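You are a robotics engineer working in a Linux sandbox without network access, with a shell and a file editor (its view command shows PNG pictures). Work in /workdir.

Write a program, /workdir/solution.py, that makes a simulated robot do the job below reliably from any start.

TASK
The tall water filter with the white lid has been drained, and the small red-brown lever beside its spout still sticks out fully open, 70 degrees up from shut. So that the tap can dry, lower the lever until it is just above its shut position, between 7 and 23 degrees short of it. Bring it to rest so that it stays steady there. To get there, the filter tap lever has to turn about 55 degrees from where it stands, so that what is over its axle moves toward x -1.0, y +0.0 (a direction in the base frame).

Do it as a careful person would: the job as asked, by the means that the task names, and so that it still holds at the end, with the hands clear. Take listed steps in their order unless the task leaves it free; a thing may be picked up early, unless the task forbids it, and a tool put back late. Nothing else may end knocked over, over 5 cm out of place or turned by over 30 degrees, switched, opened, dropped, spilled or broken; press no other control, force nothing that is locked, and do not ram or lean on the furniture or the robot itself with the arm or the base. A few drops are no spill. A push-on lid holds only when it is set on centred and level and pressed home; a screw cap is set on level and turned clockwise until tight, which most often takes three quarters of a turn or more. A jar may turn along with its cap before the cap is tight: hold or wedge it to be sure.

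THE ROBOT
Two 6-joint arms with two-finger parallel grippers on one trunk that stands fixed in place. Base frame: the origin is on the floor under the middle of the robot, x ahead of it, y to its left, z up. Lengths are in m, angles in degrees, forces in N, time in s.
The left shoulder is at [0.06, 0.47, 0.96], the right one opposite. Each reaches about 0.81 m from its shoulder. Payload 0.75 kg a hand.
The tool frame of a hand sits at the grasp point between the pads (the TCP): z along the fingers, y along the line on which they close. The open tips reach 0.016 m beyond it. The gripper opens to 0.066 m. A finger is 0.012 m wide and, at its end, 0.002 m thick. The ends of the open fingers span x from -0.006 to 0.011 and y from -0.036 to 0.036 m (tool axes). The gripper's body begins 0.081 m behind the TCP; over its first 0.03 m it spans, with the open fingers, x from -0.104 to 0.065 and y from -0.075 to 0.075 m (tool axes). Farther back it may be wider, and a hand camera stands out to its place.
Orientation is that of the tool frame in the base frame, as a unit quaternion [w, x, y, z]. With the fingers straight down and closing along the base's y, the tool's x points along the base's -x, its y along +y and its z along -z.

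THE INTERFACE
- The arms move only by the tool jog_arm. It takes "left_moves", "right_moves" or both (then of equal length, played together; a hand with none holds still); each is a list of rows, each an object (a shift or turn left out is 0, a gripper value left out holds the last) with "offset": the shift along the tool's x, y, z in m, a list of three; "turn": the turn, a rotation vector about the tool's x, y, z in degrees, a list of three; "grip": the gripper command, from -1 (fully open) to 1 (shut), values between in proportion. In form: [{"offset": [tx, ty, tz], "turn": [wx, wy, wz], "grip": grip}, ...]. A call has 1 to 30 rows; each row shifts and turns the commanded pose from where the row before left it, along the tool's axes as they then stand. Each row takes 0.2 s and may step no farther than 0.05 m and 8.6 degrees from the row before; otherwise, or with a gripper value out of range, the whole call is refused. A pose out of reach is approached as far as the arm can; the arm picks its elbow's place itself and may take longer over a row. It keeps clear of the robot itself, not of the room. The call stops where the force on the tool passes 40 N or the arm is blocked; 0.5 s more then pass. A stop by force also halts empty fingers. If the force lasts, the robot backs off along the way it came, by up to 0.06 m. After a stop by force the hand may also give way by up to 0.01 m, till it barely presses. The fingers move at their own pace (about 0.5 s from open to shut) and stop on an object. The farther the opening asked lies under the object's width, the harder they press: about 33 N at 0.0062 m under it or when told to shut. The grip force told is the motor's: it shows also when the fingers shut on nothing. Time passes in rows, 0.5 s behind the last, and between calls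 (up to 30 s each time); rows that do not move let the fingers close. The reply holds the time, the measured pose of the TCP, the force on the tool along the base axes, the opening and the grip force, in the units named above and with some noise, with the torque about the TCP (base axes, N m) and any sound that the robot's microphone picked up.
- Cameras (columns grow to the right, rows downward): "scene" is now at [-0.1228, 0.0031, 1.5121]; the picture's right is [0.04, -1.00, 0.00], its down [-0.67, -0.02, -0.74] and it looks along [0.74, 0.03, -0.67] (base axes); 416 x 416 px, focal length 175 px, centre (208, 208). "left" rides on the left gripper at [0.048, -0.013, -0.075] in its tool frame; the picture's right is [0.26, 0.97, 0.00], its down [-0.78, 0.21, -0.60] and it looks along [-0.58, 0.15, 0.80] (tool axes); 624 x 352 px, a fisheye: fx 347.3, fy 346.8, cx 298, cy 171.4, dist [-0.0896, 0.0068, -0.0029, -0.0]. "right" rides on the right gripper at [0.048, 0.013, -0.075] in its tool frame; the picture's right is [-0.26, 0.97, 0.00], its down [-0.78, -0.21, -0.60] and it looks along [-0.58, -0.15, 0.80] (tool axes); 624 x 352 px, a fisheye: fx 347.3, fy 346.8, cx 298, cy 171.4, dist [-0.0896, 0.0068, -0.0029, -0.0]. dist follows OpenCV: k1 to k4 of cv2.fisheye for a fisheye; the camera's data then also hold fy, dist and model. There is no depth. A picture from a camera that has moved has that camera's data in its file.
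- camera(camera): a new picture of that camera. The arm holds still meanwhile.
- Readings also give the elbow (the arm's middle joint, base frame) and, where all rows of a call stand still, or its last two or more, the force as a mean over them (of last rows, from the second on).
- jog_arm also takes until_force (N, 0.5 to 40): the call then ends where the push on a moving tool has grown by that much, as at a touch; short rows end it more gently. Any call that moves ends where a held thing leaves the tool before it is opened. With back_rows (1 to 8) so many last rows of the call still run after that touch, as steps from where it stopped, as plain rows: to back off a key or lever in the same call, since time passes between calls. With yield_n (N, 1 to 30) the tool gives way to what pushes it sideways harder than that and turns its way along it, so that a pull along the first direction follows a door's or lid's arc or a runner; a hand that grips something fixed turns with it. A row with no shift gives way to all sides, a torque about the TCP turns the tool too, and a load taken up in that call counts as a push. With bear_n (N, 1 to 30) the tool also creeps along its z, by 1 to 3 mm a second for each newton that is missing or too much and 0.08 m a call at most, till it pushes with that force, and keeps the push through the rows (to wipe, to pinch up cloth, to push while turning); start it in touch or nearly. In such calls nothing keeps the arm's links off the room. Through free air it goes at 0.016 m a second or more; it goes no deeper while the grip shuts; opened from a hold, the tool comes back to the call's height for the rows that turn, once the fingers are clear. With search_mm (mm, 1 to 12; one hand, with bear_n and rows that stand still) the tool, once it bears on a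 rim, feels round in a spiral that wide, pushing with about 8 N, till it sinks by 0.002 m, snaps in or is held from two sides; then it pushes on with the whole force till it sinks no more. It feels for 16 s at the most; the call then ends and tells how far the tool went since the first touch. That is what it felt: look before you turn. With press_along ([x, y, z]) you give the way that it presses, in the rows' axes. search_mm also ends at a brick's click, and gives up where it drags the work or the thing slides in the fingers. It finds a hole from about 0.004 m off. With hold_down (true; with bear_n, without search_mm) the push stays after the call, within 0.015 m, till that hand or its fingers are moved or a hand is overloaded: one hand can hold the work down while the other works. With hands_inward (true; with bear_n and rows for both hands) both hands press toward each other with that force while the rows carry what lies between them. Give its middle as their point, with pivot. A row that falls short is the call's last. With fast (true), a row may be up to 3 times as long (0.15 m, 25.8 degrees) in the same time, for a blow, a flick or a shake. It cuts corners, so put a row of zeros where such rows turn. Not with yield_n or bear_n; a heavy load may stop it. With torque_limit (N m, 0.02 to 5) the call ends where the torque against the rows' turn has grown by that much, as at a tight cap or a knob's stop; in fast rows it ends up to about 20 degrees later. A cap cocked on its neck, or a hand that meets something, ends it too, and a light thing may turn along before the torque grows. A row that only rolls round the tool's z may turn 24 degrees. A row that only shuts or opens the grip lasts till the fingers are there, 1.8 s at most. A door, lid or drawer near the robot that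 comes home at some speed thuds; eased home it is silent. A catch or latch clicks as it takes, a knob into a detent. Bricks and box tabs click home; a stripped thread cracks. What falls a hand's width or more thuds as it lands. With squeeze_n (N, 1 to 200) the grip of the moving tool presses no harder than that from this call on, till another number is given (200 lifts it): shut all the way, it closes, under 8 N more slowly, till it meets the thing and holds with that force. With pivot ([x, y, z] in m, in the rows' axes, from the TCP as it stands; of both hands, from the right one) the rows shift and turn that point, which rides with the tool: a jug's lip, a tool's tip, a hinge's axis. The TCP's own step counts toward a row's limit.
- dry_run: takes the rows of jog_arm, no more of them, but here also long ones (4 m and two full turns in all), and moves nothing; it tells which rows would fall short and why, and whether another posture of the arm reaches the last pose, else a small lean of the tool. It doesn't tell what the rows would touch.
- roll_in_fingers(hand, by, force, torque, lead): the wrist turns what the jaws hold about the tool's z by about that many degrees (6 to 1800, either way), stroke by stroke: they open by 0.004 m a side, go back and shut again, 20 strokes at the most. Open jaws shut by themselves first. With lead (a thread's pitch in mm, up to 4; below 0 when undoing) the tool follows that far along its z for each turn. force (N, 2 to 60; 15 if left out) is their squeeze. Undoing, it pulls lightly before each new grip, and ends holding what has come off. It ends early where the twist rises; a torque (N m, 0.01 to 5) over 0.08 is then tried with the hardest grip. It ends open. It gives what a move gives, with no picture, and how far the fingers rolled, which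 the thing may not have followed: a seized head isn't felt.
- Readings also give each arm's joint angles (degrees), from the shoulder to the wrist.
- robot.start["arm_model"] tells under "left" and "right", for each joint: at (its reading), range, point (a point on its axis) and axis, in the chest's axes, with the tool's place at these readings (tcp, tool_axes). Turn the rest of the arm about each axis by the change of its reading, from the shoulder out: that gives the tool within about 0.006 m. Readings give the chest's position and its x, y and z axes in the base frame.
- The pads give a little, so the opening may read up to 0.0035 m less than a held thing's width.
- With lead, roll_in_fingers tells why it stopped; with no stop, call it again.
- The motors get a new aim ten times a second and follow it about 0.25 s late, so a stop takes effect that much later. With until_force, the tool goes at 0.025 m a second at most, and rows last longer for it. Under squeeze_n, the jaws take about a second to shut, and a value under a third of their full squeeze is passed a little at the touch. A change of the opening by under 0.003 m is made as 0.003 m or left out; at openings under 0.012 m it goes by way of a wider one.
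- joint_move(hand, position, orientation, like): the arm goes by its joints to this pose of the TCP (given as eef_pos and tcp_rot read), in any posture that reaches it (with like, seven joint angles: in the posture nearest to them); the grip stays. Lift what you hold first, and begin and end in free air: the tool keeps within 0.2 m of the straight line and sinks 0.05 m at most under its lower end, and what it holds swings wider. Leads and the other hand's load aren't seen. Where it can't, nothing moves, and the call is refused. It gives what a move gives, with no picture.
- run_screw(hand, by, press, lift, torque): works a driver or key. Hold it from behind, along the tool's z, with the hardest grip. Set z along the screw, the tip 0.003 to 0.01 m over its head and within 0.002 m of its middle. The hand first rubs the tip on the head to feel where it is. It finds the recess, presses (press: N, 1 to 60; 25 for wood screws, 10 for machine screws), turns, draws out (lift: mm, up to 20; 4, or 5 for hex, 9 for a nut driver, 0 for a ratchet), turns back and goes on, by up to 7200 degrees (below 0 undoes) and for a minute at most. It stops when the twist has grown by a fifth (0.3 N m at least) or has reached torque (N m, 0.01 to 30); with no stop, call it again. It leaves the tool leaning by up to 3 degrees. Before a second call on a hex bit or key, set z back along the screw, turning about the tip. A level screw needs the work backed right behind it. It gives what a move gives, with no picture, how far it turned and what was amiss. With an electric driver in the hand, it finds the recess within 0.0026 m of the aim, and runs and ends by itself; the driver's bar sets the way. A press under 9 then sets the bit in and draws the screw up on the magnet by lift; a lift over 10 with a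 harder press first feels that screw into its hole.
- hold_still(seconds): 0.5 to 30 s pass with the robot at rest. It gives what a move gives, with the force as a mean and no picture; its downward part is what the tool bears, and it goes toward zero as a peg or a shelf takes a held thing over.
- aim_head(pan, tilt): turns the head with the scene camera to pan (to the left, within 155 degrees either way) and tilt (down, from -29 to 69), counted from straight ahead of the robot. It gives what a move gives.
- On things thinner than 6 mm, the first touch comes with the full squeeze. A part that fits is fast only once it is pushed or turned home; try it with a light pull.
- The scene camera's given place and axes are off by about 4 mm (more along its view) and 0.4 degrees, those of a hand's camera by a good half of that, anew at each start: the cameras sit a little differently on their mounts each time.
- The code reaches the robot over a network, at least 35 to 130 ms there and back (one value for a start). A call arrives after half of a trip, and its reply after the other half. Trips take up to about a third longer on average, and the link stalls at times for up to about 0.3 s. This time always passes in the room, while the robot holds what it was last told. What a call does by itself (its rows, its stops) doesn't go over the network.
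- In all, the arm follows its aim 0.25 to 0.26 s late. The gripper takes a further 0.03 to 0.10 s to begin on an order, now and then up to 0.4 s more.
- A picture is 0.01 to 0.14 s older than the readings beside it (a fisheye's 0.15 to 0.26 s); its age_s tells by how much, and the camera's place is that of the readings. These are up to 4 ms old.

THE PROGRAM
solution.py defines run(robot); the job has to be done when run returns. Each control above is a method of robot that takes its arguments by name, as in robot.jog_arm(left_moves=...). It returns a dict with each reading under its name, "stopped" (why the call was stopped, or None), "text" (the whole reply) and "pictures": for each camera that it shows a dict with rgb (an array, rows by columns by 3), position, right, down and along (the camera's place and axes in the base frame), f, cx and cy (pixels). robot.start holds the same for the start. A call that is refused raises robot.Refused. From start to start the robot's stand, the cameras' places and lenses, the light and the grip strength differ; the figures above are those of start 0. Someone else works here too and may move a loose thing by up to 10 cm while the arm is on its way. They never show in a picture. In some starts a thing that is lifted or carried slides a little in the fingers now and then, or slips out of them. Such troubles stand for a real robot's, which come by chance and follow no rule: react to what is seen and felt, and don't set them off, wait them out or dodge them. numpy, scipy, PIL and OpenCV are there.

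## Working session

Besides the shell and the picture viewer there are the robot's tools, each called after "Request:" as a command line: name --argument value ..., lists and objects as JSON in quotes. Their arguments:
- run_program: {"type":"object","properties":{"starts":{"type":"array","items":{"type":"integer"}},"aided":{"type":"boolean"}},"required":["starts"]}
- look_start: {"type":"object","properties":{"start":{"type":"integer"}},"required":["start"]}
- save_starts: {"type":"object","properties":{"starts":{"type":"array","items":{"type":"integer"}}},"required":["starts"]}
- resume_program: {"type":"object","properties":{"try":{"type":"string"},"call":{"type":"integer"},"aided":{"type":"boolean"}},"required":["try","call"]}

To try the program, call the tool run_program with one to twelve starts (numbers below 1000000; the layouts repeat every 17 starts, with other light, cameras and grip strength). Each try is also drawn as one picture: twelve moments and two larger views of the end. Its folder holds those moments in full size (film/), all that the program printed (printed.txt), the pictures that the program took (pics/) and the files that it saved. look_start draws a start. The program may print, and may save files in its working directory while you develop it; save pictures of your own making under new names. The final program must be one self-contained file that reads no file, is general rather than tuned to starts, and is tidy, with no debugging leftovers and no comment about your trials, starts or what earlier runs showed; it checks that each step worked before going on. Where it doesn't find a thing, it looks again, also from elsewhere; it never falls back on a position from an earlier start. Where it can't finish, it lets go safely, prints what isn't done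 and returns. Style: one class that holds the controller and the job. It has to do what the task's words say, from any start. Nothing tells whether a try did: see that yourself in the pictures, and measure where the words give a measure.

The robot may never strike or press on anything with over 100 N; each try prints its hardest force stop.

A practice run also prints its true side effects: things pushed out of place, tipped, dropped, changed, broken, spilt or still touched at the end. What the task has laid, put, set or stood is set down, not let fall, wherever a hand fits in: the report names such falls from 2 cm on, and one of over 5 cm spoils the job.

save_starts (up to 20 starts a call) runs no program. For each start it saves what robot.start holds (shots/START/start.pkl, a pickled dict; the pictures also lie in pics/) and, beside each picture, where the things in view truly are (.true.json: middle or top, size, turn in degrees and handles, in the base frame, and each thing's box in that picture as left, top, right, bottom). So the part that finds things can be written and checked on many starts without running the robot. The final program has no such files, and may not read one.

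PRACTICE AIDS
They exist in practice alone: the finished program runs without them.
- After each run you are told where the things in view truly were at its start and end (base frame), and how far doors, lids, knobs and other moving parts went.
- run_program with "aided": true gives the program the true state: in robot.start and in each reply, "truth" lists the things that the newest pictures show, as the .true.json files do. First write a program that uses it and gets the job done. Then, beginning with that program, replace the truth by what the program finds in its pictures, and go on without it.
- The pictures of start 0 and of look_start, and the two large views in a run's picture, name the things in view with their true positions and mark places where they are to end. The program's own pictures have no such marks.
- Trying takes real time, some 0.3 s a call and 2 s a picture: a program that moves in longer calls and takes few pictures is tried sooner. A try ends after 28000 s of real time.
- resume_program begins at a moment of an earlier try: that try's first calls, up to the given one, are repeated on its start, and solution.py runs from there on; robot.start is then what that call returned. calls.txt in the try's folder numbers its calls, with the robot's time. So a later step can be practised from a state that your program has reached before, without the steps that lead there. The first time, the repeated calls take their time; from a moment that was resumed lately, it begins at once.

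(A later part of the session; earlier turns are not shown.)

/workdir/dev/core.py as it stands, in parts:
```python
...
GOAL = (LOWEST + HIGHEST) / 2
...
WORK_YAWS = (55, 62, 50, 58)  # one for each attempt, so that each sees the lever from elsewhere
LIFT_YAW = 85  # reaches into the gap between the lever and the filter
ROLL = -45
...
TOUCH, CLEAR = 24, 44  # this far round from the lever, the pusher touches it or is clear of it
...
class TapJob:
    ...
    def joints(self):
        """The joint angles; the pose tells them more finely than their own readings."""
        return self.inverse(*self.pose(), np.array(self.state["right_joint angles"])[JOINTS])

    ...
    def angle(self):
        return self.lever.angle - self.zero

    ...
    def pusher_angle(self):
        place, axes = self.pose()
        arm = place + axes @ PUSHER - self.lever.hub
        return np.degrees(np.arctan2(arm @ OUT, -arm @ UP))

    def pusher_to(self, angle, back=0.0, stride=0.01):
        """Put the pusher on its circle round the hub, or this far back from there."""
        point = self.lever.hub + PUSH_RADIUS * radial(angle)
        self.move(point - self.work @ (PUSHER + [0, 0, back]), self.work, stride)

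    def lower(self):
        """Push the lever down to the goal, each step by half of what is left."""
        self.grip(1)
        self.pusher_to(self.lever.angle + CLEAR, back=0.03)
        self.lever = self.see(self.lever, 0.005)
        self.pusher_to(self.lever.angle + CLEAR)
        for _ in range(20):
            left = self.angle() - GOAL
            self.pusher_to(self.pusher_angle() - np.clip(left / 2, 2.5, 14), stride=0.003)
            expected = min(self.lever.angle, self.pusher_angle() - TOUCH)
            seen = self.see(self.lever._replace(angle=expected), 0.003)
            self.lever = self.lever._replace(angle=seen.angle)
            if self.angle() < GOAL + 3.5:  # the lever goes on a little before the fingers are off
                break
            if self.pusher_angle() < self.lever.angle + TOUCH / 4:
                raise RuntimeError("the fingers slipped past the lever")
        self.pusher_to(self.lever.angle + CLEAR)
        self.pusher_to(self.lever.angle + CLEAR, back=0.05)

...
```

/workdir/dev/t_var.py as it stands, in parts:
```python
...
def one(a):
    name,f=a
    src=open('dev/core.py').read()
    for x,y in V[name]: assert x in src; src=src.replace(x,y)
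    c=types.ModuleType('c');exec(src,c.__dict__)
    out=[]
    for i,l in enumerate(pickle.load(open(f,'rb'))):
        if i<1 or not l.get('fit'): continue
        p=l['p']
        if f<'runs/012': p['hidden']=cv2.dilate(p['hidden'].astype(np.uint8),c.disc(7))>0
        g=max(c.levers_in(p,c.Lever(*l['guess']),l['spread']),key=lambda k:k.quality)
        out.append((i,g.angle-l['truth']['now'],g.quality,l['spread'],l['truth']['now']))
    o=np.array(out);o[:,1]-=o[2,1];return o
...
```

Request:
run_program --starts '[0,1]' --aided true

```text
start 0: the program ran to its end; ended at 128 s after 89 calls; force stops 0; side effects: none; picture: runs/012_start0/film.png
truly, at the start (base frame, m): filter tap lever middle [0.564, -0.048, 1.055], turned to 70.0 degrees (shut 0.0, open 70.0)
truly, at the end (base frame, m): filter tap lever middle [0.575, -0.048, 1.043], turned to 13.8 degrees (shut 0.0, open 70.0); water filter tank middle [0.717, -0.022, 1.055], turned -90.0 degrees; filter top tank middle [0.715, -0.022, 1.216], turned -90.0 degrees; filter lid middle [0.715, -0.023, 1.314], turned -90.0 degrees; slim vase middle [0.727, 0.115, 1.09], turned -90.0 degrees; glass cake stand middle [0.864, -0.335, 0.977], turned -90.0 degrees; crumb brush middle [0.883, -0.345, 1.049], turned -1.0 degrees; bin lid middle [0.441, -0.397, 0.664], turned to -0.0 degrees (shut 0.0, open 100.0)
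truly, parts that move: filter tap lever turns from 0 (shut) to 70 (open) degrees: 70 at the start, 3.9 to 70 on the way, 13.8 at the end; bin lid turns from 0 (shut) to 100 (open) degrees: -0 at the start, -0 to -0 on the way, -0 at the end
sher 90 r 37 y -0
 7 t38 hub [ 567.  -61. 1070.] fit 60.3 ang 55.4 true 54.6 q 0.83 pusher 76 r 38 y -0
 8 t41 hub [ 568.  -60. 1070.] fit 49.4 ang 44.4 true 43.1 q 0.84 pusher 62 r 37 y 1
 9 t44 hub [ 571.  -61. 1073.] fit 37.4 ang 32.4 true 31.2 q 0.64 pusher 49 r 37 y 0
10 t46 hub [ 569.  -62. 1070.] fit 22.6 ang 17.7 true 14.8 q 0.53 pusher 36 r 37 y 0
11 t49 hub [ 569.  -61. 1070.] fit 15.0 ang 10.1 true 7.8 q 0.55 pusher 30 r 37 y 1
12 t51 hub [ 569.  -61. 1070.] fit 13.7 ang 8.7 true 6.6 q 0.59 pusher 28 r 37 y 1
13 t53 hub [ 569.  -61. 1070.] fit 12.7 ang 7.7 true 5.5 q 0.61 pusher 28 r 37 y 1
14 t55 hub [ 569.  -61. 1070.] fit 11.2 ang 6.3 true 4.5 q 0.64 pusher 27 r 37 y 1
15 t63 hub [ 567.  -59. 1075.] fit 9.6 ang 4.6 true 3.9 q 0.93 pusher 87 r 42 y -68
16 t66 hub [ 558.  -64. 1075.] fit 9.1 ang 4.2 true 3.9 q 0.76 pusher -117 r 7 y -112
17 t68 hub [ 560.  -64. 1075.] fit 8.9 ang 3.9 true 3.9 q 0.55 pusher 22 r 9 y -73
   lift [-19.] {'back': 0.03} at -14 true 3.9 [-18.2, -7.4, 1.2] [19.5, 40.9, 0.0, 70.2, -81.2, -67.1, -68.1]
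19 t73 hub [ 560.  -57. 1071.] fit 8.0 ang 3.1 true 3.9 q 0.69 pusher -14 r 38 y -30
   lift [-19.] {'back': 0.004, 'stride': 0.004} at -20 true 4.0 [-20.6, -11.7, 1.6] [22.5, 43.9, 0.0, 65.2, -80.4, -63.8, -66.1]
   lift [9.] {'back': 0.004, 'stride': 0.003} at 7 true 28.7 [21.4, 8.5, -4.3] [23.3, 41.0, 0.0, 71.6, -78.4, -63.8, -69.9]
   lift [1.] {'back': 0.06} at 8 true 28.9 [19.7, 8.0, -4.5] [17.6, 37.2, 0.0, 78.7, -79.6, -69.5, -72.7]
23 t88 hub [ 568.  -60. 1075.] fit 34.7 ang 29.7 true 28.9 q 0.81 pusher 85 r 43 y -68
24 t93 hub [ 568.  -60. 1073.] fit 35.5 ang 30.6 true 28.9 q 0.93 pusher 82 r 52 y -25
25 t97 hub [ 568.  -61. 1070.] fit 35.4 ang 30.4 true 28.9 q 0.90 pusher 74 r 36 y -1
26 t100 hub [ 568.  -61. 1070.] fit 35.1 ang 30.1 true 28.9 q 0.90 pusher 67 r 37 y 1
27 t102 hub [ 569.  -60. 1070.] fit 36.2 ang 31.2 true 28.9 q 0.83 pusher 60 r 36 y -1
28 t104 hub [ 568.  -61. 1070.] fit 36.6 ang 31.7 true 28.5 q 0.73 pusher 52 r 37 y 0
29 t107 hub [ 570.  -61. 1074.] fit 27.1 ang 22.1 true 22.5 q 0.62 pusher 46 r 37 y 0
30 t109 hub [ 568.  -63. 1070.] fit 26.2 ang 21.2 true 17.9 q 0.54 pusher 43 r 37 y 1
31 t111 hub [ 569.  -62. 1071.] fit 23.0 ang 18.0 true 14.4 q 0.55 pusher 40 r 38 y 0
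32 t119 hub [ 567.  -58. 1075.] fit 19.5 ang 14.5 true 13.8 q 0.96 pusher 91 r 41 y -69
33 t125 hub [ 567.  -59. 1074.] fit 20.0 ang 15.0 true 13.8 q 0.94 pusher 84 r 43 y -69
Done: the lever rests 15 degrees short of shut.

start 1: the program ran to its end; ended at 127 s after 99 calls; force stops 0; side effects: none; picture: runs/012_start1/film.png
truly, at the start (base frame, m): filter tap lever middle [0.564, 0.052, 1.055], turned to 70.0 degrees (shut 0.0, open 70.0); slim vase middle [0.727, 0.215, 1.09], turned -90.0 degrees
truly, at the end (base frame, m): filter tap lever middle [0.575, 0.052, 1.043], turned to 14.1 degrees (shut 0.0, open 70.0); water filter tank middle [0.717, 0.078, 1.055], turned -90.0 degrees; filter top tank middle [0.715, 0.078, 1.216], turned -90.0 degrees; filter lid middle [0.715, 0.077, 1.314], turned -90.0 degrees; slim vase middle [0.727, 0.215, 1.09], turned -90.0 degrees; glass cake stand middle [0.864, -0.235, 0.977], turned -90.0 degrees; crumb brush middle [0.883, -0.245, 1.049], turned -1.0 degrees; bin lid middle [0.441, -0.297, 0.664], turned to -0.0 degrees (shut 0.0, open 100.0)
truly, parts that move: filter tap lever turns from 0 (shut) to 70 (open) degrees: 70 at the start, 3.5 to 70 on the way, 14.1 at the end; bin lid turns from 0 (shut) to 100 (open) degrees: -0 at the start, -0 to -0 on the way, -0 at the end
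r 38 y 0
12 t48 hub [ 581.   43. 1058.] fit 8.6 ang 5.5 true 4.3 q 0.80 pusher 36 r 37 y 1
13 t55 hub [ 583.   42. 1058.] fit 7.5 ang 4.4 true 3.5 q 0.87 pusher 79 r 44 y -66
14 t58 hub [ 583.   42. 1060.] fit 6.1 ang 3.0 true 3.5 q 0.84 pusher -83 r 4 y -108
15 t60 hub [ 583.   39. 1061.] fit 6.2 ang 3.1 true 3.5 q 0.79 pusher 38 r 10 y -70
   lift [-22.] {'back': 0.03} at -19 true 3.5 [-28.7, -17.8, 0.8] [28.0, 59.6, 0.0, 37.1, -85.9, -57.4, -52.9]
17 t64 hub [ 578.   47. 1060.] fit 4.8 ang 1.7 true 3.5 q 0.66 pusher -19 r 38 y -31
   lift [-22.] {'back': 0.004, 'stride': 0.004} at -22 true 3.7 [-23.2, -15.7, 1.9] [31.0, 66.7, 0.0, 22.8, -90.5, -53.6, -44.5]
   lift [7.] {'back': 0.004, 'stride': 0.003} at 4 true 21.0 [33.2, 17.3, -3.8] [31.9, 58.8, 0.0, 40.1, -84.3, -53.0, -55.4]
   lift [-1.] {'back': 0.06} at 6 true 21.2 [24.8, 14.5, -4.3] [27.1, 50.5, 0.0, 55.7, -80.4, -59.3, -63.7]
21 t78 hub [ 583.   43. 1058.] fit 25.3 ang 22.2 true 21.2 q 0.89 pusher 85 r 41 y -63
22 t83 hub [ 582.   43. 1058.] fit 25.3 ang 22.2 true 21.2 q 0.90 pusher 76 r 52 y -24
23 t87 hub [ 582.   43. 1058.] fit 25.7 ang 22.6 true 21.2 q 0.87 pusher 71 r 36 y 1
24 t89 hub [ 582.   43. 1059.] fit 26.7 ang 23.6 true 21.2 q 0.80 pusher 65 r 36 y -1
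25 t90 hub [ 582.   43. 1058.] fit 26.8 ang 23.7 true 21.2 q 0.74 pusher 64 r 35 y 1
26 t92 hub [ 582.   43. 1059.] fit 27.0 ang 23.9 true 21.2 q 0.75 pusher 62 r 36 y 1
27 t94 hub [ 582.   42. 1059.] fit 27.4 ang 24.3 true 21.2 q 0.64 pusher 59 r 36 y -0
28 t96 hub [ 581.   42. 1059.] fit 26.4 ang 23.3 true 21.2 q 0.73 pusher 56 r 36 y 0
29 t98 hub [ 581.   42. 1058.] fit 26.5 ang 23.4 true 21.2 q 0.74 pusher 52 r 37 y 1
30 t100 hub [ 582.   43. 1059.] fit 26.6 ang 23.5 true 21.2 q 0.73 pusher 48 r 37 y -0
31 t102 hub [ 581.   43. 1058.] fit 23.5 ang 20.4 true 19.1 q 0.80 pusher 45 r 37 y 0
32 t104 hub [ 581.   43. 1058.] fit 23.2 ang 20.1 true 18.8 q 0.76 pusher 45 r 37 y 1
33 t106 hub [ 581.   43. 1058.] fit 22.9 ang 19.8 true 18.6 q 0.84 pusher 45 r 37 y 1
34 t108 hub [ 581.   43. 1058.] fit 23.1 ang 20.0 true 18.5 q 0.81 pusher 45 r 36 y 1
35 t110 hub [ 581.   43. 1058.] fit 22.4 ang 19.3 true 17.7 q 0.81 pusher 44 r 37 y 1
36 t112 hub [ 581.   43. 1058.] fit 19.0 ang 15.9 true 14.6 q 0.81 pusher 41 r 38 y 0
37 t119 hub [ 583.   43. 1058.] fit 17.8 ang 14.7 true 14.1 q 0.90 pusher 86 r 44 y -64
38 t124 hub [ 583.   44. 1057.] fit 17.3 ang 14.2 true 14.1 q 0.91 pusher 84 r 42 y -66
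Done: the lever rests 14 degrees short of shut.
```

```bash
cd /workdir; python3 - <<'E'
import pickle,cv2,numpy as np
ims=[]
for r,idx in (('012_start0',(17,19,20,21)),('012_start1',(18,19))):
    log=pickle.load(open(f'runs/{r}/log.pkl','rb'))
    ims+=[log[i]['p']['rgb'][...,::-1] for i in idx]
cv2.imwrite('dev/m.png',np.vstack([np.hstack(ims[k:k+2]) for k in range(0,6,2)]))
E
```

```text
(no output)
```

View /workdir/dev/m.png

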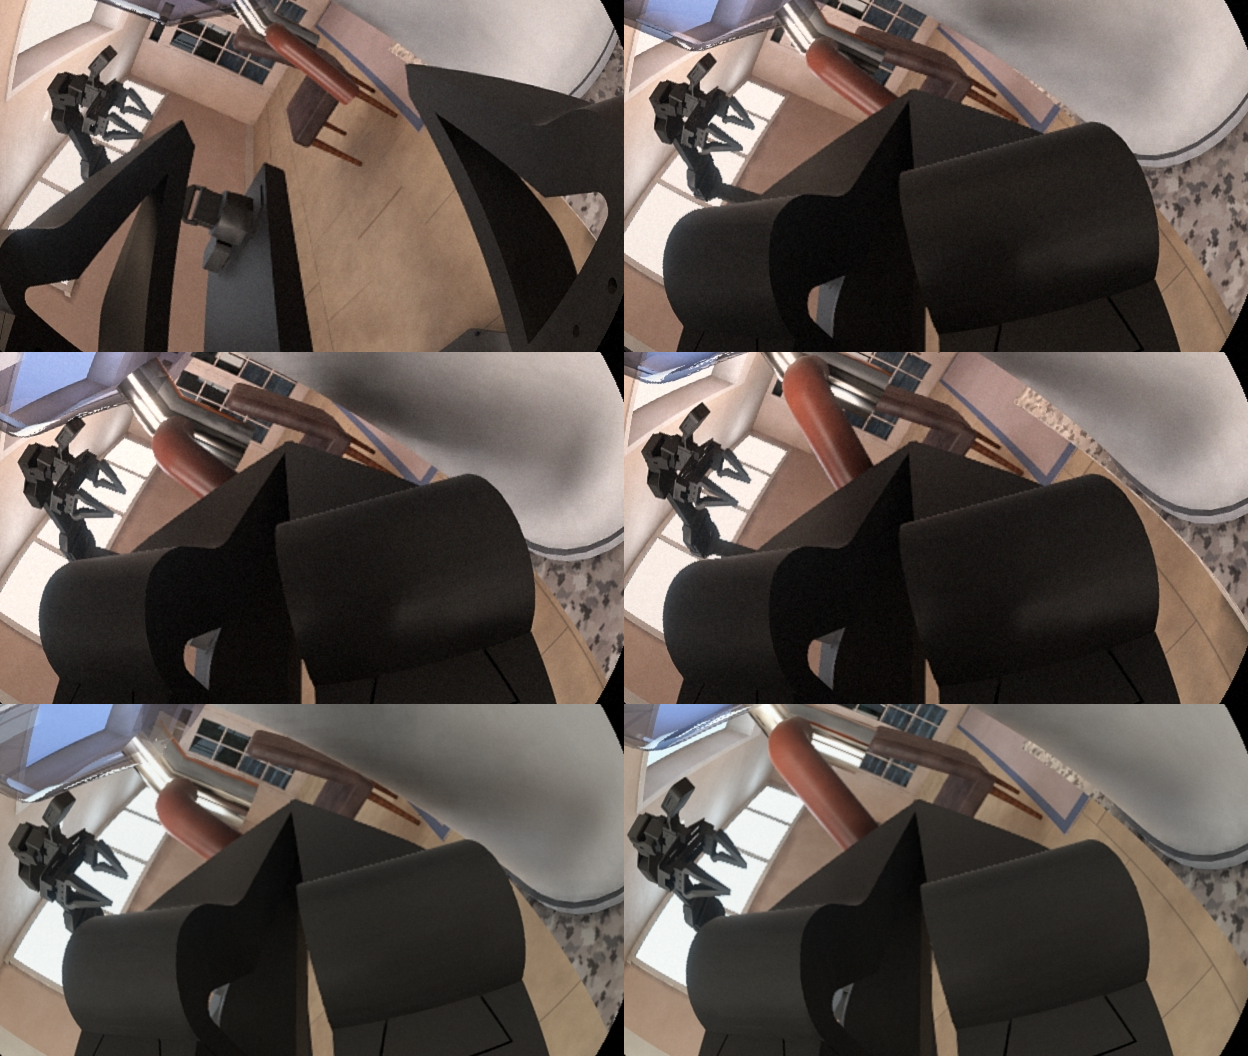

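View /workdir/runs/012_start1/film.png

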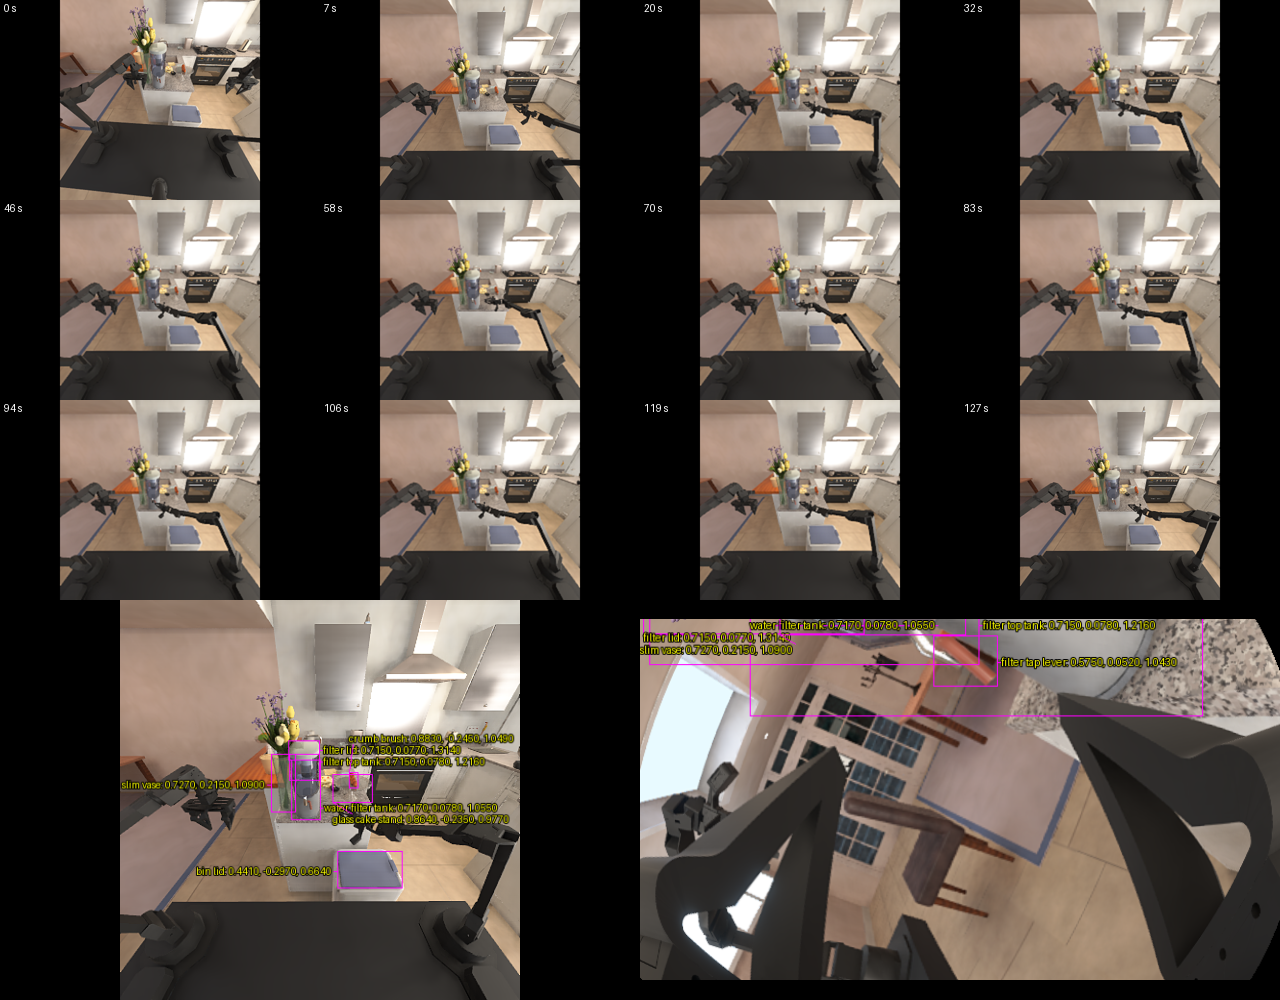

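```bash
cd /workdir; python3 - <<'E'
s=open('dev/core.py').read()
s=s.replace('LIFT_YAW = 85','LIFT_YAW = 78')
old=s[s.index('        self.pusher_to(self.lever.angle + CLEAR)\n        for _ in range(20):'):s.index('            expected = min(')]
new='''        aim = self.lever.angle + CLEAR
        self.pusher_to(aim)
        for _ in range(20):
            aim = min(aim, self.pusher_angle()) - np.clip((self.angle() - GOAL) / 2, 2.5, 14)
            self.pusher_to(aim, stride=0.003)
'''
s=s.replace(old,new)
s=s.replace('''            if self.pusher_angle() < self.lever.angle + TOUCH / 4:
                raise RuntimeError("the fingers slipped past the lever")''','''            if aim < self.lever.angle + TOUCH / 4:
                raise RuntimeError("the lever does not follow the fingers")''')
open('dev/core.py','w').write(s)
E
cat > dev/p_lost.py <<'E'
VERBOSE=False
def patch(c):
    class P(c):
        n=0;first=True
        def __init__(s,r):
            super().__init__(r)
            s.mode=int(abs(r.start['right_joint angles'][0])*10)%4;print('mode',s.mode)
        def view_from(s,d):
            s.n+=1
            k,sh={0:(1,[0,-0.1,0]),1:(2,[-0.08,-0.05,0]),2:(3,[-0.1,0,0]),3:(1,[0,0.1,0])}[s.mode]
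            if s.n==k: s.lever=s.lever._replace(hub=s.lever.hub+sh)
            super().view_from(d)
        def lower(s):
            if s.first and s.mode in(0,3):
                s.first=False;s.lever=s.lever._replace(hub=s.lever.hub+[-0.03,-0.04,0])
            super().lower()
        def see(s,g,sp,**k):
            if s.mode==1 and sp<0.004 and s.first and s.angle()<45:
                s.first=False;raise RuntimeError('test')
            return super().see(g,sp,**k)
    return P
E
cat dev/core.py dev/wrap.py dev/p_lost.py > solution.py
```

```text
(no output)
```

Request:
run_program --starts '[0,1,2,3,4,5,15,16]' --aided true

```text
start 0: the program ran to its end; ended at 96 s after 62 calls; force stops 0; side effects: none; picture: runs/013_start0/film.png
truly, at the start (base frame, m): filter tap lever middle [0.564, -0.048, 1.055], turned to 70.0 degrees (shut 0.0, open 70.0)
truly, at the end (base frame, m): filter tap lever middle [0.575, -0.048, 1.043], turned to 13.7 degrees (shut 0.0, open 70.0); water filter tank middle [0.717, -0.022, 1.055], turned -90.0 degrees; filter top tank middle [0.715, -0.022, 1.216], turned -90.0 degrees; filter lid middle [0.715, -0.023, 1.314], turned -90.0 degrees; glass cake stand middle [0.864, -0.335, 0.977], turned -90.0 degrees; slim vase middle [0.727, 0.115, 1.09], turned -90.0 degrees; crumb brush middle [0.883, -0.345, 1.049], turned -1.0 degrees; bin lid middle [0.441, -0.397, 0.664], turned to -0.0 degrees (shut 0.0, open 100.0)
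truly, parts that move: filter tap lever turns from 0 (shut) to 70 (open) degrees: 70 at the start, 13.7 to 70 on the way, 13.7 at the end; bin lid turns from 0 (shut) to 100 (open) degrees: -0 at the start, -0 to -0 on the way, -0 at the end
mode 0
found [ 0.556 -0.048  1.079] 72 0.84
Backing off: the lever is not where it was.
found [ 0.556 -0.048  1.078] 73 0.82
Done: the lever rests 14 degrees short of shut.

start 1: the program ran to its end; ended at 89 s after 60 calls; force stops 0; side effects: none; picture: runs/013_start1/film.png
truly, at the start (base frame, m): filter tap lever middle [0.564, 0.052, 1.055], turned to 70.0 degrees (shut 0.0, open 70.0); slim vase middle [0.727, 0.215, 1.09], turned -90.0 degrees
truly, at the end (base frame, m): filter tap lever middle [0.574, 0.052, 1.043], turned to 15.7 degrees (shut 0.0, open 70.0); water filter tank middle [0.717, 0.078, 1.055], turned -90.0 degrees; filter top tank middle [0.715, 0.078, 1.216], turned -90.0 degrees; filter lid middle [0.715, 0.077, 1.314], turned -90.0 degrees; glass cake stand middle [0.864, -0.235, 0.977], turned -90.0 degrees; slim vase middle [0.727, 0.215, 1.09], turned -90.0 degrees; crumb brush middle [0.883, -0.245, 1.049], turned -1.0 degrees; bin lid middle [0.441, -0.297, 0.664], turned to -0.0 degrees (shut 0.0, open 100.0)
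truly, parts that move: filter tap lever turns from 0 (shut) to 70 (open) degrees: 70 at the start, 15.7 to 70 on the way, 15.7 at the end; bin lid turns from 0 (shut) to 100 (open) degrees: -0 at the start, -0 to -0 on the way, -0 at the end
mode 0
found [0.592 0.059 1.062] 73 0.9
Backing off: the lever is not where it was.
found [0.594 0.059 1.059] 74 0.91
Done: the lever rests 15 degrees short of shut.

start 2: the program ran to its end; ended at 92 s after 62 calls; force stops 0; side effects: none; picture: runs/013_start2/film.png
truly, at the start (base frame, m): filter tap lever middle [0.564, 0.002, 1.055], turned to 70.0 degrees (shut 0.0, open 70.0)
truly, at the end (base frame, m): filter tap lever middle [0.575, 0.002, 1.043], turned to 13.4 degrees (shut 0.0, open 70.0); water filter tank middle [0.717, 0.028, 1.055], turned -90.0 degrees; filter top tank middle [0.715, 0.028, 1.216], turned -90.0 degrees; filter lid middle [0.715, 0.027, 1.314], turned -90.0 degrees; glass cake stand middle [0.864, -0.285, 0.977], turned -90.0 degrees; slim vase middle [0.727, 0.165, 1.09], turned -90.0 degrees; crumb brush middle [0.883, -0.295, 1.049], turned -1.0 degrees; bin lid middle [0.441, -0.347, 0.664], turned to -0.0 degrees (shut 0.0, open 100.0)
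truly, parts that move: filter tap lever turns from 0 (shut) to 70 (open) degrees: 70 at the start, 13.4 to 70 on the way, 13.4 at the end; bin lid turns from 0 (shut) to 100 (open) degrees: -0 at the start, -0 to -0 on the way, -0 at the end
mode 0
found [0.591 0.002 1.048] 77 0.66
Backing off: the lever is not where it was.
found [0.593 0.002 1.048] 78 0.72
Done: the lever rests 15 degrees short of shut.

start 3: the program ran to its end; ended at 88 s after 60 calls; force stops 0; side effects: none; picture: runs/013_start3/film.png
truly, at the start (base frame, m): filter tap lever middle [0.564, -0.048, 1.055], turned to 70.0 degrees (shut 0.0, open 70.0)
truly, at the end (base frame, m): filter tap lever middle [0.574, -0.048, 1.044], turned to 17.6 degrees (shut 0.0, open 70.0); water filter tank middle [0.717, -0.022, 1.055], turned -90.0 degrees; filter top tank middle [0.715, -0.022, 1.216], turned -90.0 degrees; filter lid middle [0.715, -0.023, 1.314], turned -90.0 degrees; glass cake stand middle [0.864, -0.335, 0.977], turned -90.0 degrees; slim vase middle [0.727, 0.115, 1.09], turned -90.0 degrees; crumb brush middle [0.883, -0.345, 1.049], turned -1.0 degrees; bin lid middle [0.441, -0.397, 0.664], turned to -0.0 degrees (shut 0.0, open 100.0)
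truly, parts that move: filter tap lever turns from 0 (shut) to 70 (open) degrees: 70 at the start, 17.6 to 70 on the way, 17.6 at the end; bin lid turns from 0 (shut) to 100 (open) degrees: -0 at the start, -0 to -0 on the way, -0 at the end
mode 0
found [ 0.604 -0.051  1.05 ] 76 0.91
Backing off: the lever is not where it was.
found [ 0.613 -0.051  1.044] 75 0.81
Done: the lever rests 16 degrees short of shut.

start 4: the program ran to its end; ended at 92 s after 62 calls; force stops 0; side effects: none; picture: runs/013_start4/film.png
truly, at the start (base frame, m): filter tap lever middle [0.564, 0.052, 1.055], turned to 70.0 degrees (shut 0.0, open 70.0); slim vase middle [0.727, 0.215, 1.09], turned -90.0 degrees
truly, at the end (base frame, m): filter tap lever middle [0.575, 0.052, 1.043], turned to 13.5 degrees (shut 0.0, open 70.0); water filter tank middle [0.717, 0.078, 1.055], turned -90.0 degrees; filter top tank middle [0.715, 0.078, 1.216], turned -90.0 degrees; filter lid middle [0.715, 0.077, 1.314], turned -90.0 degrees; slim vase middle [0.727, 0.215, 1.09], turned -90.0 degrees; glass cake stand middle [0.864, -0.235, 0.977], turned -90.0 degrees; crumb brush middle [0.883, -0.245, 1.049], turned -1.0 degrees; bin lid middle [0.441, -0.297, 0.664], turned to -0.0 degrees (shut 0.0, open 100.0)
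truly, parts that move: filter tap lever turns from 0 (shut) to 70 (open) degrees: 70 at the start, 13.5 to 70 on the way, 13.5 at the end; bin lid turns from 0 (shut) to 100 (open) degrees: -0 at the start, -0 to -0 on the way, -0 at the end
mode 3
found [0.581 0.054 1.061] 77 0.84
Backing off: the lever is not where it was.
found [0.579 0.054 1.062] 78 0.93
Done: the lever rests 15 degrees short of shut.

start 5: the program ran to its end; ended at 101 s after 77 calls; force stops 0; side effects: none; picture: runs/013_start5/film.png
truly, at the start (base frame, m): filter tap lever middle [0.564, 0.002, 1.055], turned to 70.0 degrees (shut 0.0, open 70.0)
truly, at the end (base frame, m): filter tap lever middle [0.574, 0.002, 1.043], turned to 15.1 degrees (shut 0.0, open 70.0); water filter tank middle [0.717, 0.028, 1.055], turned -90.0 degrees; filter top tank middle [0.715, 0.028, 1.216], turned -90.0 degrees; filter lid middle [0.715, 0.027, 1.314], turned -90.0 degrees; glass cake stand middle [0.864, -0.285, 0.977], turned -90.0 degrees; slim vase middle [0.727, 0.165, 1.09], turned -90.0 degrees; crumb brush middle [0.883, -0.295, 1.049], turned -1.0 degrees; bin lid middle [0.441, -0.347, 0.664], turned to -0.0 degrees (shut 0.0, open 100.0)
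truly, parts that move: filter tap lever turns from 0 (shut) to 70 (open) degrees: 70 at the start, 15.1 to 70 on the way, 15.1 at the end; bin lid turns from 0 (shut) to 100 (open) degrees: -0 at the start, -0 to -0 on the way, -0 at the end
mode 1
found [0.582 0.003 1.067] 75 0.95
Backing off: test.
found [0.595 0.004 1.061] 27 0.88
Done: the lever rests 15 degrees short of shut.

start 15: the program ran to its end; ended at 82 s after 58 calls; force stops 0; side effects: none; picture: runs/013_start15/film.png
truly, at the start (base frame, m): filter tap lever middle [0.564, 0.002, 1.055], turned to 70.0 degrees (shut 0.0, open 70.0)
truly, at the end (base frame, m): filter tap lever middle [0.575, 0.002, 1.043], turned to 14.7 degrees (shut 0.0, open 70.0); water filter tank middle [0.717, 0.028, 1.055], turned -90.0 degrees; filter top tank middle [0.715, 0.028, 1.216], turned -90.0 degrees; filter lid middle [0.715, 0.027, 1.314], turned -90.0 degrees; glass cake stand middle [0.864, -0.285, 0.977], turned -90.0 degrees; slim vase middle [0.727, 0.165, 1.09], turned -90.0 degrees; crumb brush middle [0.883, -0.295, 1.049], turned -1.0 degrees; bin lid middle [0.441, -0.347, 0.664], turned to -0.0 degrees (shut 0.0, open 100.0)
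truly, parts that move: filter tap lever turns from 0 (shut) to 70 (open) degrees: 70 at the start, 14.7 to 70 on the way, 14.7 at the end; bin lid turns from 0 (shut) to 100 (open) degrees: -0 at the start, -0 to -0 on the way, -0 at the end
mode 2
found [0.61  0.01  1.046] 74 0.77
Backing off: the lever is not where it was.
found [0.607 0.009 1.047] 76 0.79
Done: the lever rests 15 degrees short of shut.

start 16: the program ran to its end; ended at 129 s after 91 calls; force stops 0; side effects: none; picture: runs/013_start16/film.png
truly, at the start (base frame, m): filter tap lever middle [0.564, 0.002, 1.055], turned to 70.0 degrees (shut 0.0, open 70.0)
truly, at the end (base frame, m): filter tap lever middle [0.574, 0.002, 1.044], turned to 17.4 degrees (shut 0.0, open 70.0); water filter tank middle [0.717, 0.028, 1.055], turned -90.0 degrees; filter top tank middle [0.715, 0.028, 1.216], turned -90.0 degrees; filter lid middle [0.715, 0.027, 1.314], turned -90.0 degrees; slim vase middle [0.727, 0.165, 1.09], turned -90.0 degrees; glass cake stand middle [0.864, -0.285, 0.977], turned -90.0 degrees; bin lid middle [0.441, -0.347, 0.664], turned to -0.0 degrees (shut 0.0, open 100.0)
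truly, parts that move: filter tap lever turns from 0 (shut) to 70 (open) degrees: 70 at the start, 17.4 to 70 on the way, 17.4 at the end; bin lid turns from 0 (shut) to 100 (open) degrees: -0 at the start, -0 to -0 on the way, -0 at the end
mode 1
found [0.571 0.004 1.075] 75 0.89
Backing off: the lever is not where it was.
found [0.575 0.003 1.069] 74 0.85
Backing off: test.
found [0.583 0.004 1.067] 27 0.73
Done: the lever rests 18 degrees short of shut.
```

```bash
cd /workdir; sed -i 's/  # the lever goes on a little before the fingers are off/  # too high is more easily mended than too low/' dev/core.py; cp dev/core.py solution.py; python3 -m pyflakes solution.py 2>&1 | head; awk 'length>100' solution.py; wc -l solution.py
```

```text
python3.13: No module named pyflakes
587 solution.py
```

Request:
run_program --starts '[1003,2021,3039,4057,5075,6093,7111,8129,9147,10165,11183,12201]'

```text
start 1003: the program ran to its end; ended at 108 s after 78 calls; force stops 0; side effects: none; picture: runs/014_start1003/film.png
truly, at the start (base frame, m): filter tap lever middle [0.564, -0.048, 1.055], turned to 70.0 degrees (shut 0.0, open 70.0)
truly, at the end (base frame, m): filter tap lever middle [0.575, -0.048, 1.043], turned to 14.4 degrees (shut 0.0, open 70.0); water filter tank middle [0.717, -0.022, 1.055], turned -90.0 degrees; filter top tank middle [0.715, -0.022, 1.216], turned -90.0 degrees; filter lid middle [0.715, -0.023, 1.314], turned -90.0 degrees; slim vase middle [0.727, 0.115, 1.09], turned -90.0 degrees; glass cake stand middle [0.864, -0.335, 0.977], turned -90.0 degrees; crumb brush middle [0.883, -0.345, 1.049], turned -1.0 degrees; bin lid middle [0.441, -0.397, 0.664], turned to -0.0 degrees (shut 0.0, open 100.0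)
truly, parts that move: filter tap lever turns from 0 (shut) to 70 (open) degrees: 70 at the start, 8.9 to 70 on the way, 14.4 at the end; bin lid turns from 0 (shut) to 100 (open) degrees: -0 at the start, -0 to -0 on the way, -0 at the end
Backing off: it found no way there; nothing moved.
Done: the lever rests 15 degrees short of shut.

start 2021: the program ran to its end; ended at 60 s after 44 calls; force stops 0; side effects: none; picture: runs/014_start2021/film.png
truly, at the start (base frame, m): filter tap lever middle [0.564, 0.002, 1.055], turned to 70.0 degrees (shut 0.0, open 70.0)
truly, at the end (base frame, m): filter tap lever middle [0.575, 0.002, 1.043], turned to 12.4 degrees (shut 0.0, open 70.0); water filter tank middle [0.717, 0.028, 1.055], turned -90.0 degrees; filter top tank middle [0.715, 0.028, 1.216], turned -90.0 degrees; filter lid middle [0.715, 0.027, 1.314], turned -90.0 degrees; slim vase middle [0.727, 0.165, 1.09], turned -90.0 degrees; glass cake stand middle [0.864, -0.285, 0.977], turned -90.0 degrees; bin lid middle [0.441, -0.347, 0.664], turned to -0.0 degrees (shut 0.0, open 100.0); crumb brush middle [0.883, -0.295, 1.049], turned -1.0 degrees
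truly, parts that move: filter tap lever turns from 0 (shut) to 70 (open) degrees: 70 at the start, 12.4 to 70 on the way, 12.4 at the end; bin lid turns from 0 (shut) to 100 (open) degrees: -0 at the start, -0 to -0 on the way, -0 at the end
Done: the lever rests 14 degrees short of shut.

start 3039: the program ran to its end; ended at 63 s after 42 calls; force stops 0; side effects: none; picture: runs/014_start3039/film.png
truly, at the start (base frame, m): filter tap lever middle [0.564, 0.002, 1.055], turned to 70.0 degrees (shut 0.0, open 70.0)
truly, at the end (base frame, m): filter tap lever middle [0.575, 0.002, 1.043], turned to 14.2 degrees (shut 0.0, open 70.0); water filter tank middle [0.717, 0.028, 1.055], turned -90.0 degrees; filter top tank middle [0.715, 0.028, 1.216], turned -90.0 degrees; filter lid middle [0.715, 0.027, 1.314], turned -90.0 degrees; slim vase middle [0.727, 0.165, 1.09], turned -90.0 degrees; glass cake stand middle [0.864, -0.285, 0.977], turned -90.0 degrees; bin lid middle [0.441, -0.347, 0.664], turned to -0.0 degrees (shut 0.0, open 100.0); crumb brush middle [0.883, -0.295, 1.049], turned -1.0 degrees
truly, parts that move: filter tap lever turns from 0 (shut) to 70 (open) degrees: 70 at the start, 14.2 to 70 on the way, 14.2 at the end; bin lid turns from 0 (shut) to 100 (open) degrees: -0 at the start, -0 to -0 on the way, -0 at the end
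Done: the lever rests 15 degrees short of shut.

start 4057: the program ran to its end; ended at 54 s after 40 calls; force stops 0; side effects: none; picture: runs/014_start4057/film.png
truly, at the start (base frame, m): filter tap lever middle [0.564, 0.052, 1.055], turned to 70.0 degrees (shut 0.0, open 70.0)
truly, at the end (base frame, m): filter tap lever middle [0.574, 0.052, 1.043], turned to 15.7 degrees (shut 0.0, open 70.0); water filter tank middle [0.717, 0.078, 1.055], turned -90.0 degrees; filter top tank middle [0.715, 0.078, 1.216], turned -90.0 degrees; filter lid middle [0.715, 0.077, 1.314], turned -90.0 degrees; slim vase middle [0.727, 0.215, 1.09], turned -90.0 degrees; glass cake stand middle [0.864, -0.235, 0.977], turned -90.0 degrees; bin lid middle [0.441, -0.297, 0.664], turned to -0.0 degrees (shut 0.0, open 100.0); crumb brush middle [0.883, -0.245, 1.049], turned -1.0 degrees
truly, parts that move: filter tap lever turns from 0 (shut) to 70 (open) degrees: 70 at the start, 15.7 to 70 on the way, 15.7 at the end; bin lid turns from 0 (shut) to 100 (open) degrees: -0 at the start, -0 to -0 on the way, -0 at the end
Done: the lever rests 16 degrees short of shut.

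start 5075: the program ran to its end; ended at 58 s after 40 calls; force stops 0; side effects: none; picture: runs/014_start5075/film.png
truly, at the start (base frame, m): filter tap lever middle [0.564, 0.052, 1.055], turned to 70.0 degrees (shut 0.0, open 70.0); slim vase middle [0.727, 0.215, 1.09], turned -90.0 degrees
truly, at the end (base frame, m): filter tap lever middle [0.574, 0.052, 1.043], turned to 14.9 degrees (shut 0.0, open 70.0); water filter tank middle [0.717, 0.078, 1.055], turned -90.0 degrees; filter top tank middle [0.715, 0.078, 1.216], turned -90.0 degrees; filter lid middle [0.715, 0.077, 1.314], turned -90.0 degrees; slim vase middle [0.727, 0.215, 1.09], turned -90.0 degrees; glass cake stand middle [0.864, -0.235, 0.977], turned -90.0 degrees; bin lid middle [0.441, -0.297, 0.664], turned to -0.0 degrees (shut 0.0, open 100.0); crumb brush middle [0.883, -0.245, 1.049], turned -1.0 degrees
truly, parts that move: filter tap lever turns from 0 (shut) to 70 (open) degrees: 70 at the start, 14.9 to 70 on the way, 14.9 at the end; bin lid turns from 0 (shut) to 100 (open) degrees: -0 at the start, -0 to -0 on the way, -0 at the end
Done: the lever rests 16 degrees short of shut.

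start 6093: the program ran to its end; ended at 60 s after 43 calls; force stops 0; side effects: none; picture: runs/014_start6093/film.png
truly, at the start (base frame, m): filter tap lever middle [0.564, 0.052, 1.055], turned to 70.0 degrees (shut 0.0, open 70.0); slim vase middle [0.727, 0.215, 1.09], turned -90.0 degrees
truly, at the end (base frame, m): filter tap lever middle [0.575, 0.052, 1.043], turned to 14.3 degrees (shut 0.0, open 70.0); water filter tank middle [0.717, 0.078, 1.055], turned -90.0 degrees; filter top tank middle [0.715, 0.078, 1.216], turned -90.0 degrees; filter lid middle [0.715, 0.077, 1.314], turned -90.0 degrees; slim vase middle [0.727, 0.215, 1.09], turned -90.0 degrees; glass cake stand middle [0.864, -0.235, 0.977], turned -90.0 degrees; crumb brush middle [0.883, -0.245, 1.049], turned -1.0 degrees; bin lid middle [0.441, -0.297, 0.664], turned to -0.0 degrees (shut 0.0, open 100.0)
truly, parts that move: filter tap lever turns from 0 (shut) to 70 (open) degrees: 70 at the start, 14.3 to 70 on the way, 14.3 at the end; bin lid turns from 0 (shut) to 100 (open) degrees: -0 at the start, -0 to -0 on the way, -0 at the end
Done: the lever rests 17 degrees short of shut.

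start 7111: the program ran to its end; ended at 58 s after 42 calls; force stops 0; side effects: none; picture: runs/014_start7111/film.png
truly, at the start (base frame, m): filter tap lever middle [0.564, 0.002, 1.055], turned to 70.0 degrees (shut 0.0, open 70.0)
truly, at the end (base frame, m): filter tap lever middle [0.575, 0.002, 1.043], turned to 12.9 degrees (shut 0.0, open 70.0); water filter tank middle [0.717, 0.028, 1.055], turned -90.0 degrees; filter top tank middle [0.715, 0.028, 1.216], turned -90.0 degrees; filter lid middle [0.715, 0.027, 1.314], turned -90.0 degrees; slim vase middle [0.727, 0.165, 1.09], turned -90.0 degrees; glass cake stand middle [0.864, -0.285, 0.977], turned -90.0 degrees; bin lid middle [0.441, -0.347, 0.664], turned to -0.0 degrees (shut 0.0, open 100.0); crumb brush middle [0.883, -0.295, 1.049], turned -1.0 degrees
truly, parts that move: filter tap lever turns from 0 (shut) to 70 (open) degrees: 70 at the start, 12.9 to 70 on the way, 12.9 at the end; bin lid turns from 0 (shut) to 100 (open) degrees: -0 at the start, -0 to -0 on the way, -0 at the end
Done: the lever rests 14 degrees short of shut.

start 8129: the program ran to its end; ended at 60 s after 40 calls; force stops 0; side effects: none; picture: runs/014_start8129/film.png
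truly, at the start (base frame, m): filter tap lever middle [0.564, -0.048, 1.055], turned to 70.0 degrees (shut 0.0, open 70.0)
truly, at the end (base frame, m): filter tap lever middle [0.574, -0.048, 1.043], turned to 15.0 degrees (shut 0.0, open 70.0); water filter tank middle [0.717, -0.022, 1.055], turned -90.0 degrees; filter top tank middle [0.715, -0.022, 1.216], turned -90.0 degrees; filter lid middle [0.715, -0.023, 1.314], turned -90.0 degrees; slim vase middle [0.727, 0.115, 1.09], turned -90.0 degrees; glass cake stand middle [0.864, -0.335, 0.977], turned -90.0 degrees; bin lid middle [0.441, -0.397, 0.664], turned to -0.0 degrees (shut 0.0, open 100.0); crumb brush middle [0.883, -0.345, 1.049], turned -1.0 degrees
truly, parts that move: filter tap lever turns from 0 (shut) to 70 (open) degrees: 70 at the start, 15 to 70 on the way, 15 at the end; bin lid turns from 0 (shut) to 100 (open) degrees: -0 at the start, -0 to -0 on the way, -0 at the end
Done: the lever rests 17 degrees short of shut.

start 9147: the program ran to its end; ended at 107 s after 73 calls; force stops 0; side effects: none; picture: runs/014_start9147/film.png
truly, at the start (base frame, m): filter tap lever middle [0.564, 0.052, 1.055], turned to 70.0 degrees (shut 0.0, open 70.0)
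truly, at the end (base frame, m): filter tap lever middle [0.574, 0.053, 1.043], turned to 15.4 degrees (shut 0.0, open 70.0); water filter tank middle [0.717, 0.078, 1.055], turned -90.0 degrees; filter top tank middle [0.715, 0.078, 1.216], turned -90.0 degrees; filter lid middle [0.715, 0.077, 1.314], turned -90.0 degrees; slim vase middle [0.727, 0.215, 1.09], turned -90.0 degrees; glass cake stand middle [0.864, -0.235, 0.977], turned -90.0 degrees; bin lid middle [0.441, -0.297, 0.664], turned to -0.0 degrees (shut 0.0, open 100.0); crumb brush middle [0.883, -0.245, 1.049], turned -1.0 degrees
truly, parts that move: filter tap lever turns from 0 (shut) to 70 (open) degrees: 70 at the start, 8.5 to 70 on the way, 15.4 at the end; bin lid turns from 0 (shut) to 100 (open) degrees: -0 at the start, -0 to -0 on the way, -0 at the end
Done: the lever rests 16 degrees short of shut.

start 10165: the program ran to its end; ended at 57 s after 40 calls; force stops 0; side effects: none; picture: runs/014_start10165/film.png
truly, at the start (base frame, m): filter tap lever middle [0.564, 0.002, 1.055], turned to 70.0 degrees (shut 0.0, open 70.0)
truly, at the end (base frame, m): filter tap lever middle [0.575, 0.002, 1.043], turned to 14.7 degrees (shut 0.0, open 70.0); water filter tank middle [0.717, 0.028, 1.055], turned -90.0 degrees; filter top tank middle [0.715, 0.028, 1.216], turned -90.0 degrees; filter lid middle [0.715, 0.027, 1.314], turned -90.0 degrees; slim vase middle [0.727, 0.165, 1.09], turned -90.0 degrees; glass cake stand middle [0.864, -0.285, 0.977], turned -90.0 degrees; bin lid middle [0.441, -0.347, 0.664], turned to -0.0 degrees (shut 0.0, open 100.0); crumb brush middle [0.883, -0.295, 1.049], turned -1.0 degrees
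truly, parts that move: filter tap lever turns from 0 (shut) to 70 (open) degrees: 70 at the start, 14.7 to 70 on the way, 14.7 at the end; bin lid turns from 0 (shut) to 100 (open) degrees: -0 at the start, -0 to -0 on the way, -0 at the end
Done: the lever rests 17 degrees short of shut.

start 11183: the program ran to its end; ended at 59 s after 44 calls; force stops 0; side effects: none; picture: runs/014_start11183/film.png
truly, at the start (base frame, m): filter tap lever middle [0.564, 0.002, 1.055], turned to 70.0 degrees (shut 0.0, open 70.0)
truly, at the end (base frame, m): filter tap lever middle [0.576, 0.002, 1.043], turned to 10.7 degrees (shut 0.0, open 70.0); water filter tank middle [0.717, 0.028, 1.055], turned -90.0 degrees; filter top tank middle [0.715, 0.028, 1.216], turned -90.0 degrees; filter lid middle [0.715, 0.027, 1.314], turned -90.0 degrees; slim vase middle [0.727, 0.165, 1.09], turned -90.0 degrees; glass cake stand middle [0.864, -0.285, 0.977], turned -90.0 degrees; bin lid middle [0.441, -0.347, 0.664], turned to -0.0 degrees (shut 0.0, open 100.0); crumb brush middle [0.883, -0.295, 1.049], turned -1.0 degrees
truly, parts that move: filter tap lever turns from 0 (shut) to 70 (open) degrees: 70 at the start, 10.7 to 70 on the way, 10.7 at the end; bin lid turns from 0 (shut) to 100 (open) degrees: -0 at the start, -0 to -0 on the way, -0 at the end
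Done: the lever rests 12 degrees short of shut.

start 12201: the program ran to its end; ended at 57 s after 40 calls; force stops 0; side effects: none; picture: runs/014_start12201/film.png
truly, at the start (base frame, m): filter tap lever middle [0.564, 0.002, 1.055], turned to 70.0 degrees (shut 0.0, open 70.0)
truly, at the end (base frame, m): filter tap lever middle [0.575, 0.002, 1.043], turned to 14.1 degrees (shut 0.0, open 70.0); water filter tank middle [0.717, 0.028, 1.055], turned -90.0 degrees; filter top tank middle [0.715, 0.028, 1.216], turned -90.0 degrees; filter lid middle [0.715, 0.027, 1.314], turned -90.0 degrees; slim vase middle [0.727, 0.165, 1.09], turned -90.0 degrees; glass cake stand middle [0.864, -0.285, 0.977], turned -90.0 degrees; bin lid middle [0.441, -0.347, 0.664], turned to -0.0 degrees (shut 0.0, open 100.0); crumb brush middle [0.883, -0.295, 1.049], turned -1.0 degrees
truly, parts that move: filter tap lever turns from 0 (shut) to 70 (open) degrees: 70 at the start, 14.1 to 70 on the way, 14.1 at the end; bin lid turns from 0 (shut) to 100 (open) degrees: -0 at the start, -0 to -0 on the way, -0 at the end
Done: the lever rests 15 degrees short of shut.
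```

```bash
cd /workdir; cp solution.py dev/final_v1.py; head -8 runs/014_start1003/calls.txt; cat > dev/p_aim.py <<'E'
def patch(c):
    class P(c):
        def pusher_to(s,a,**k):
            q=s.joints();c=s.command
            super().pusher_to(a,**k)
            if k.get('stride')==0.003: print('     aim %.1f at %.1f'%(a,s.pusher_angle()),(s.joints()-q).round(1),(s.command-s.joints()).round(1))
        def swing(s,*a):
            print('swing from',s.state['right_joint angles'],s.state['right_eef_pos'],s.state['left_eef_pos']);super().swing(*a)
        def lift(s): raise SystemExit
    return P
E
sed -i 's/        def lift(s): raise SystemExit/        def adjust(s): s.lower(); s.measure()/' dev/p_aim.py
cat dev/core.py dev/wrap.py dev/p_aim.py > solution.py
```

```text
1 2.2 s jog_arm
2 6.4 s joint_move
3 7.7 s aim_head
4 7.8 s camera
5 9.2 s jog_arm
6 9.3 s camera
7 12.4 s jog_arm
8 13.7 s jog_arm
```

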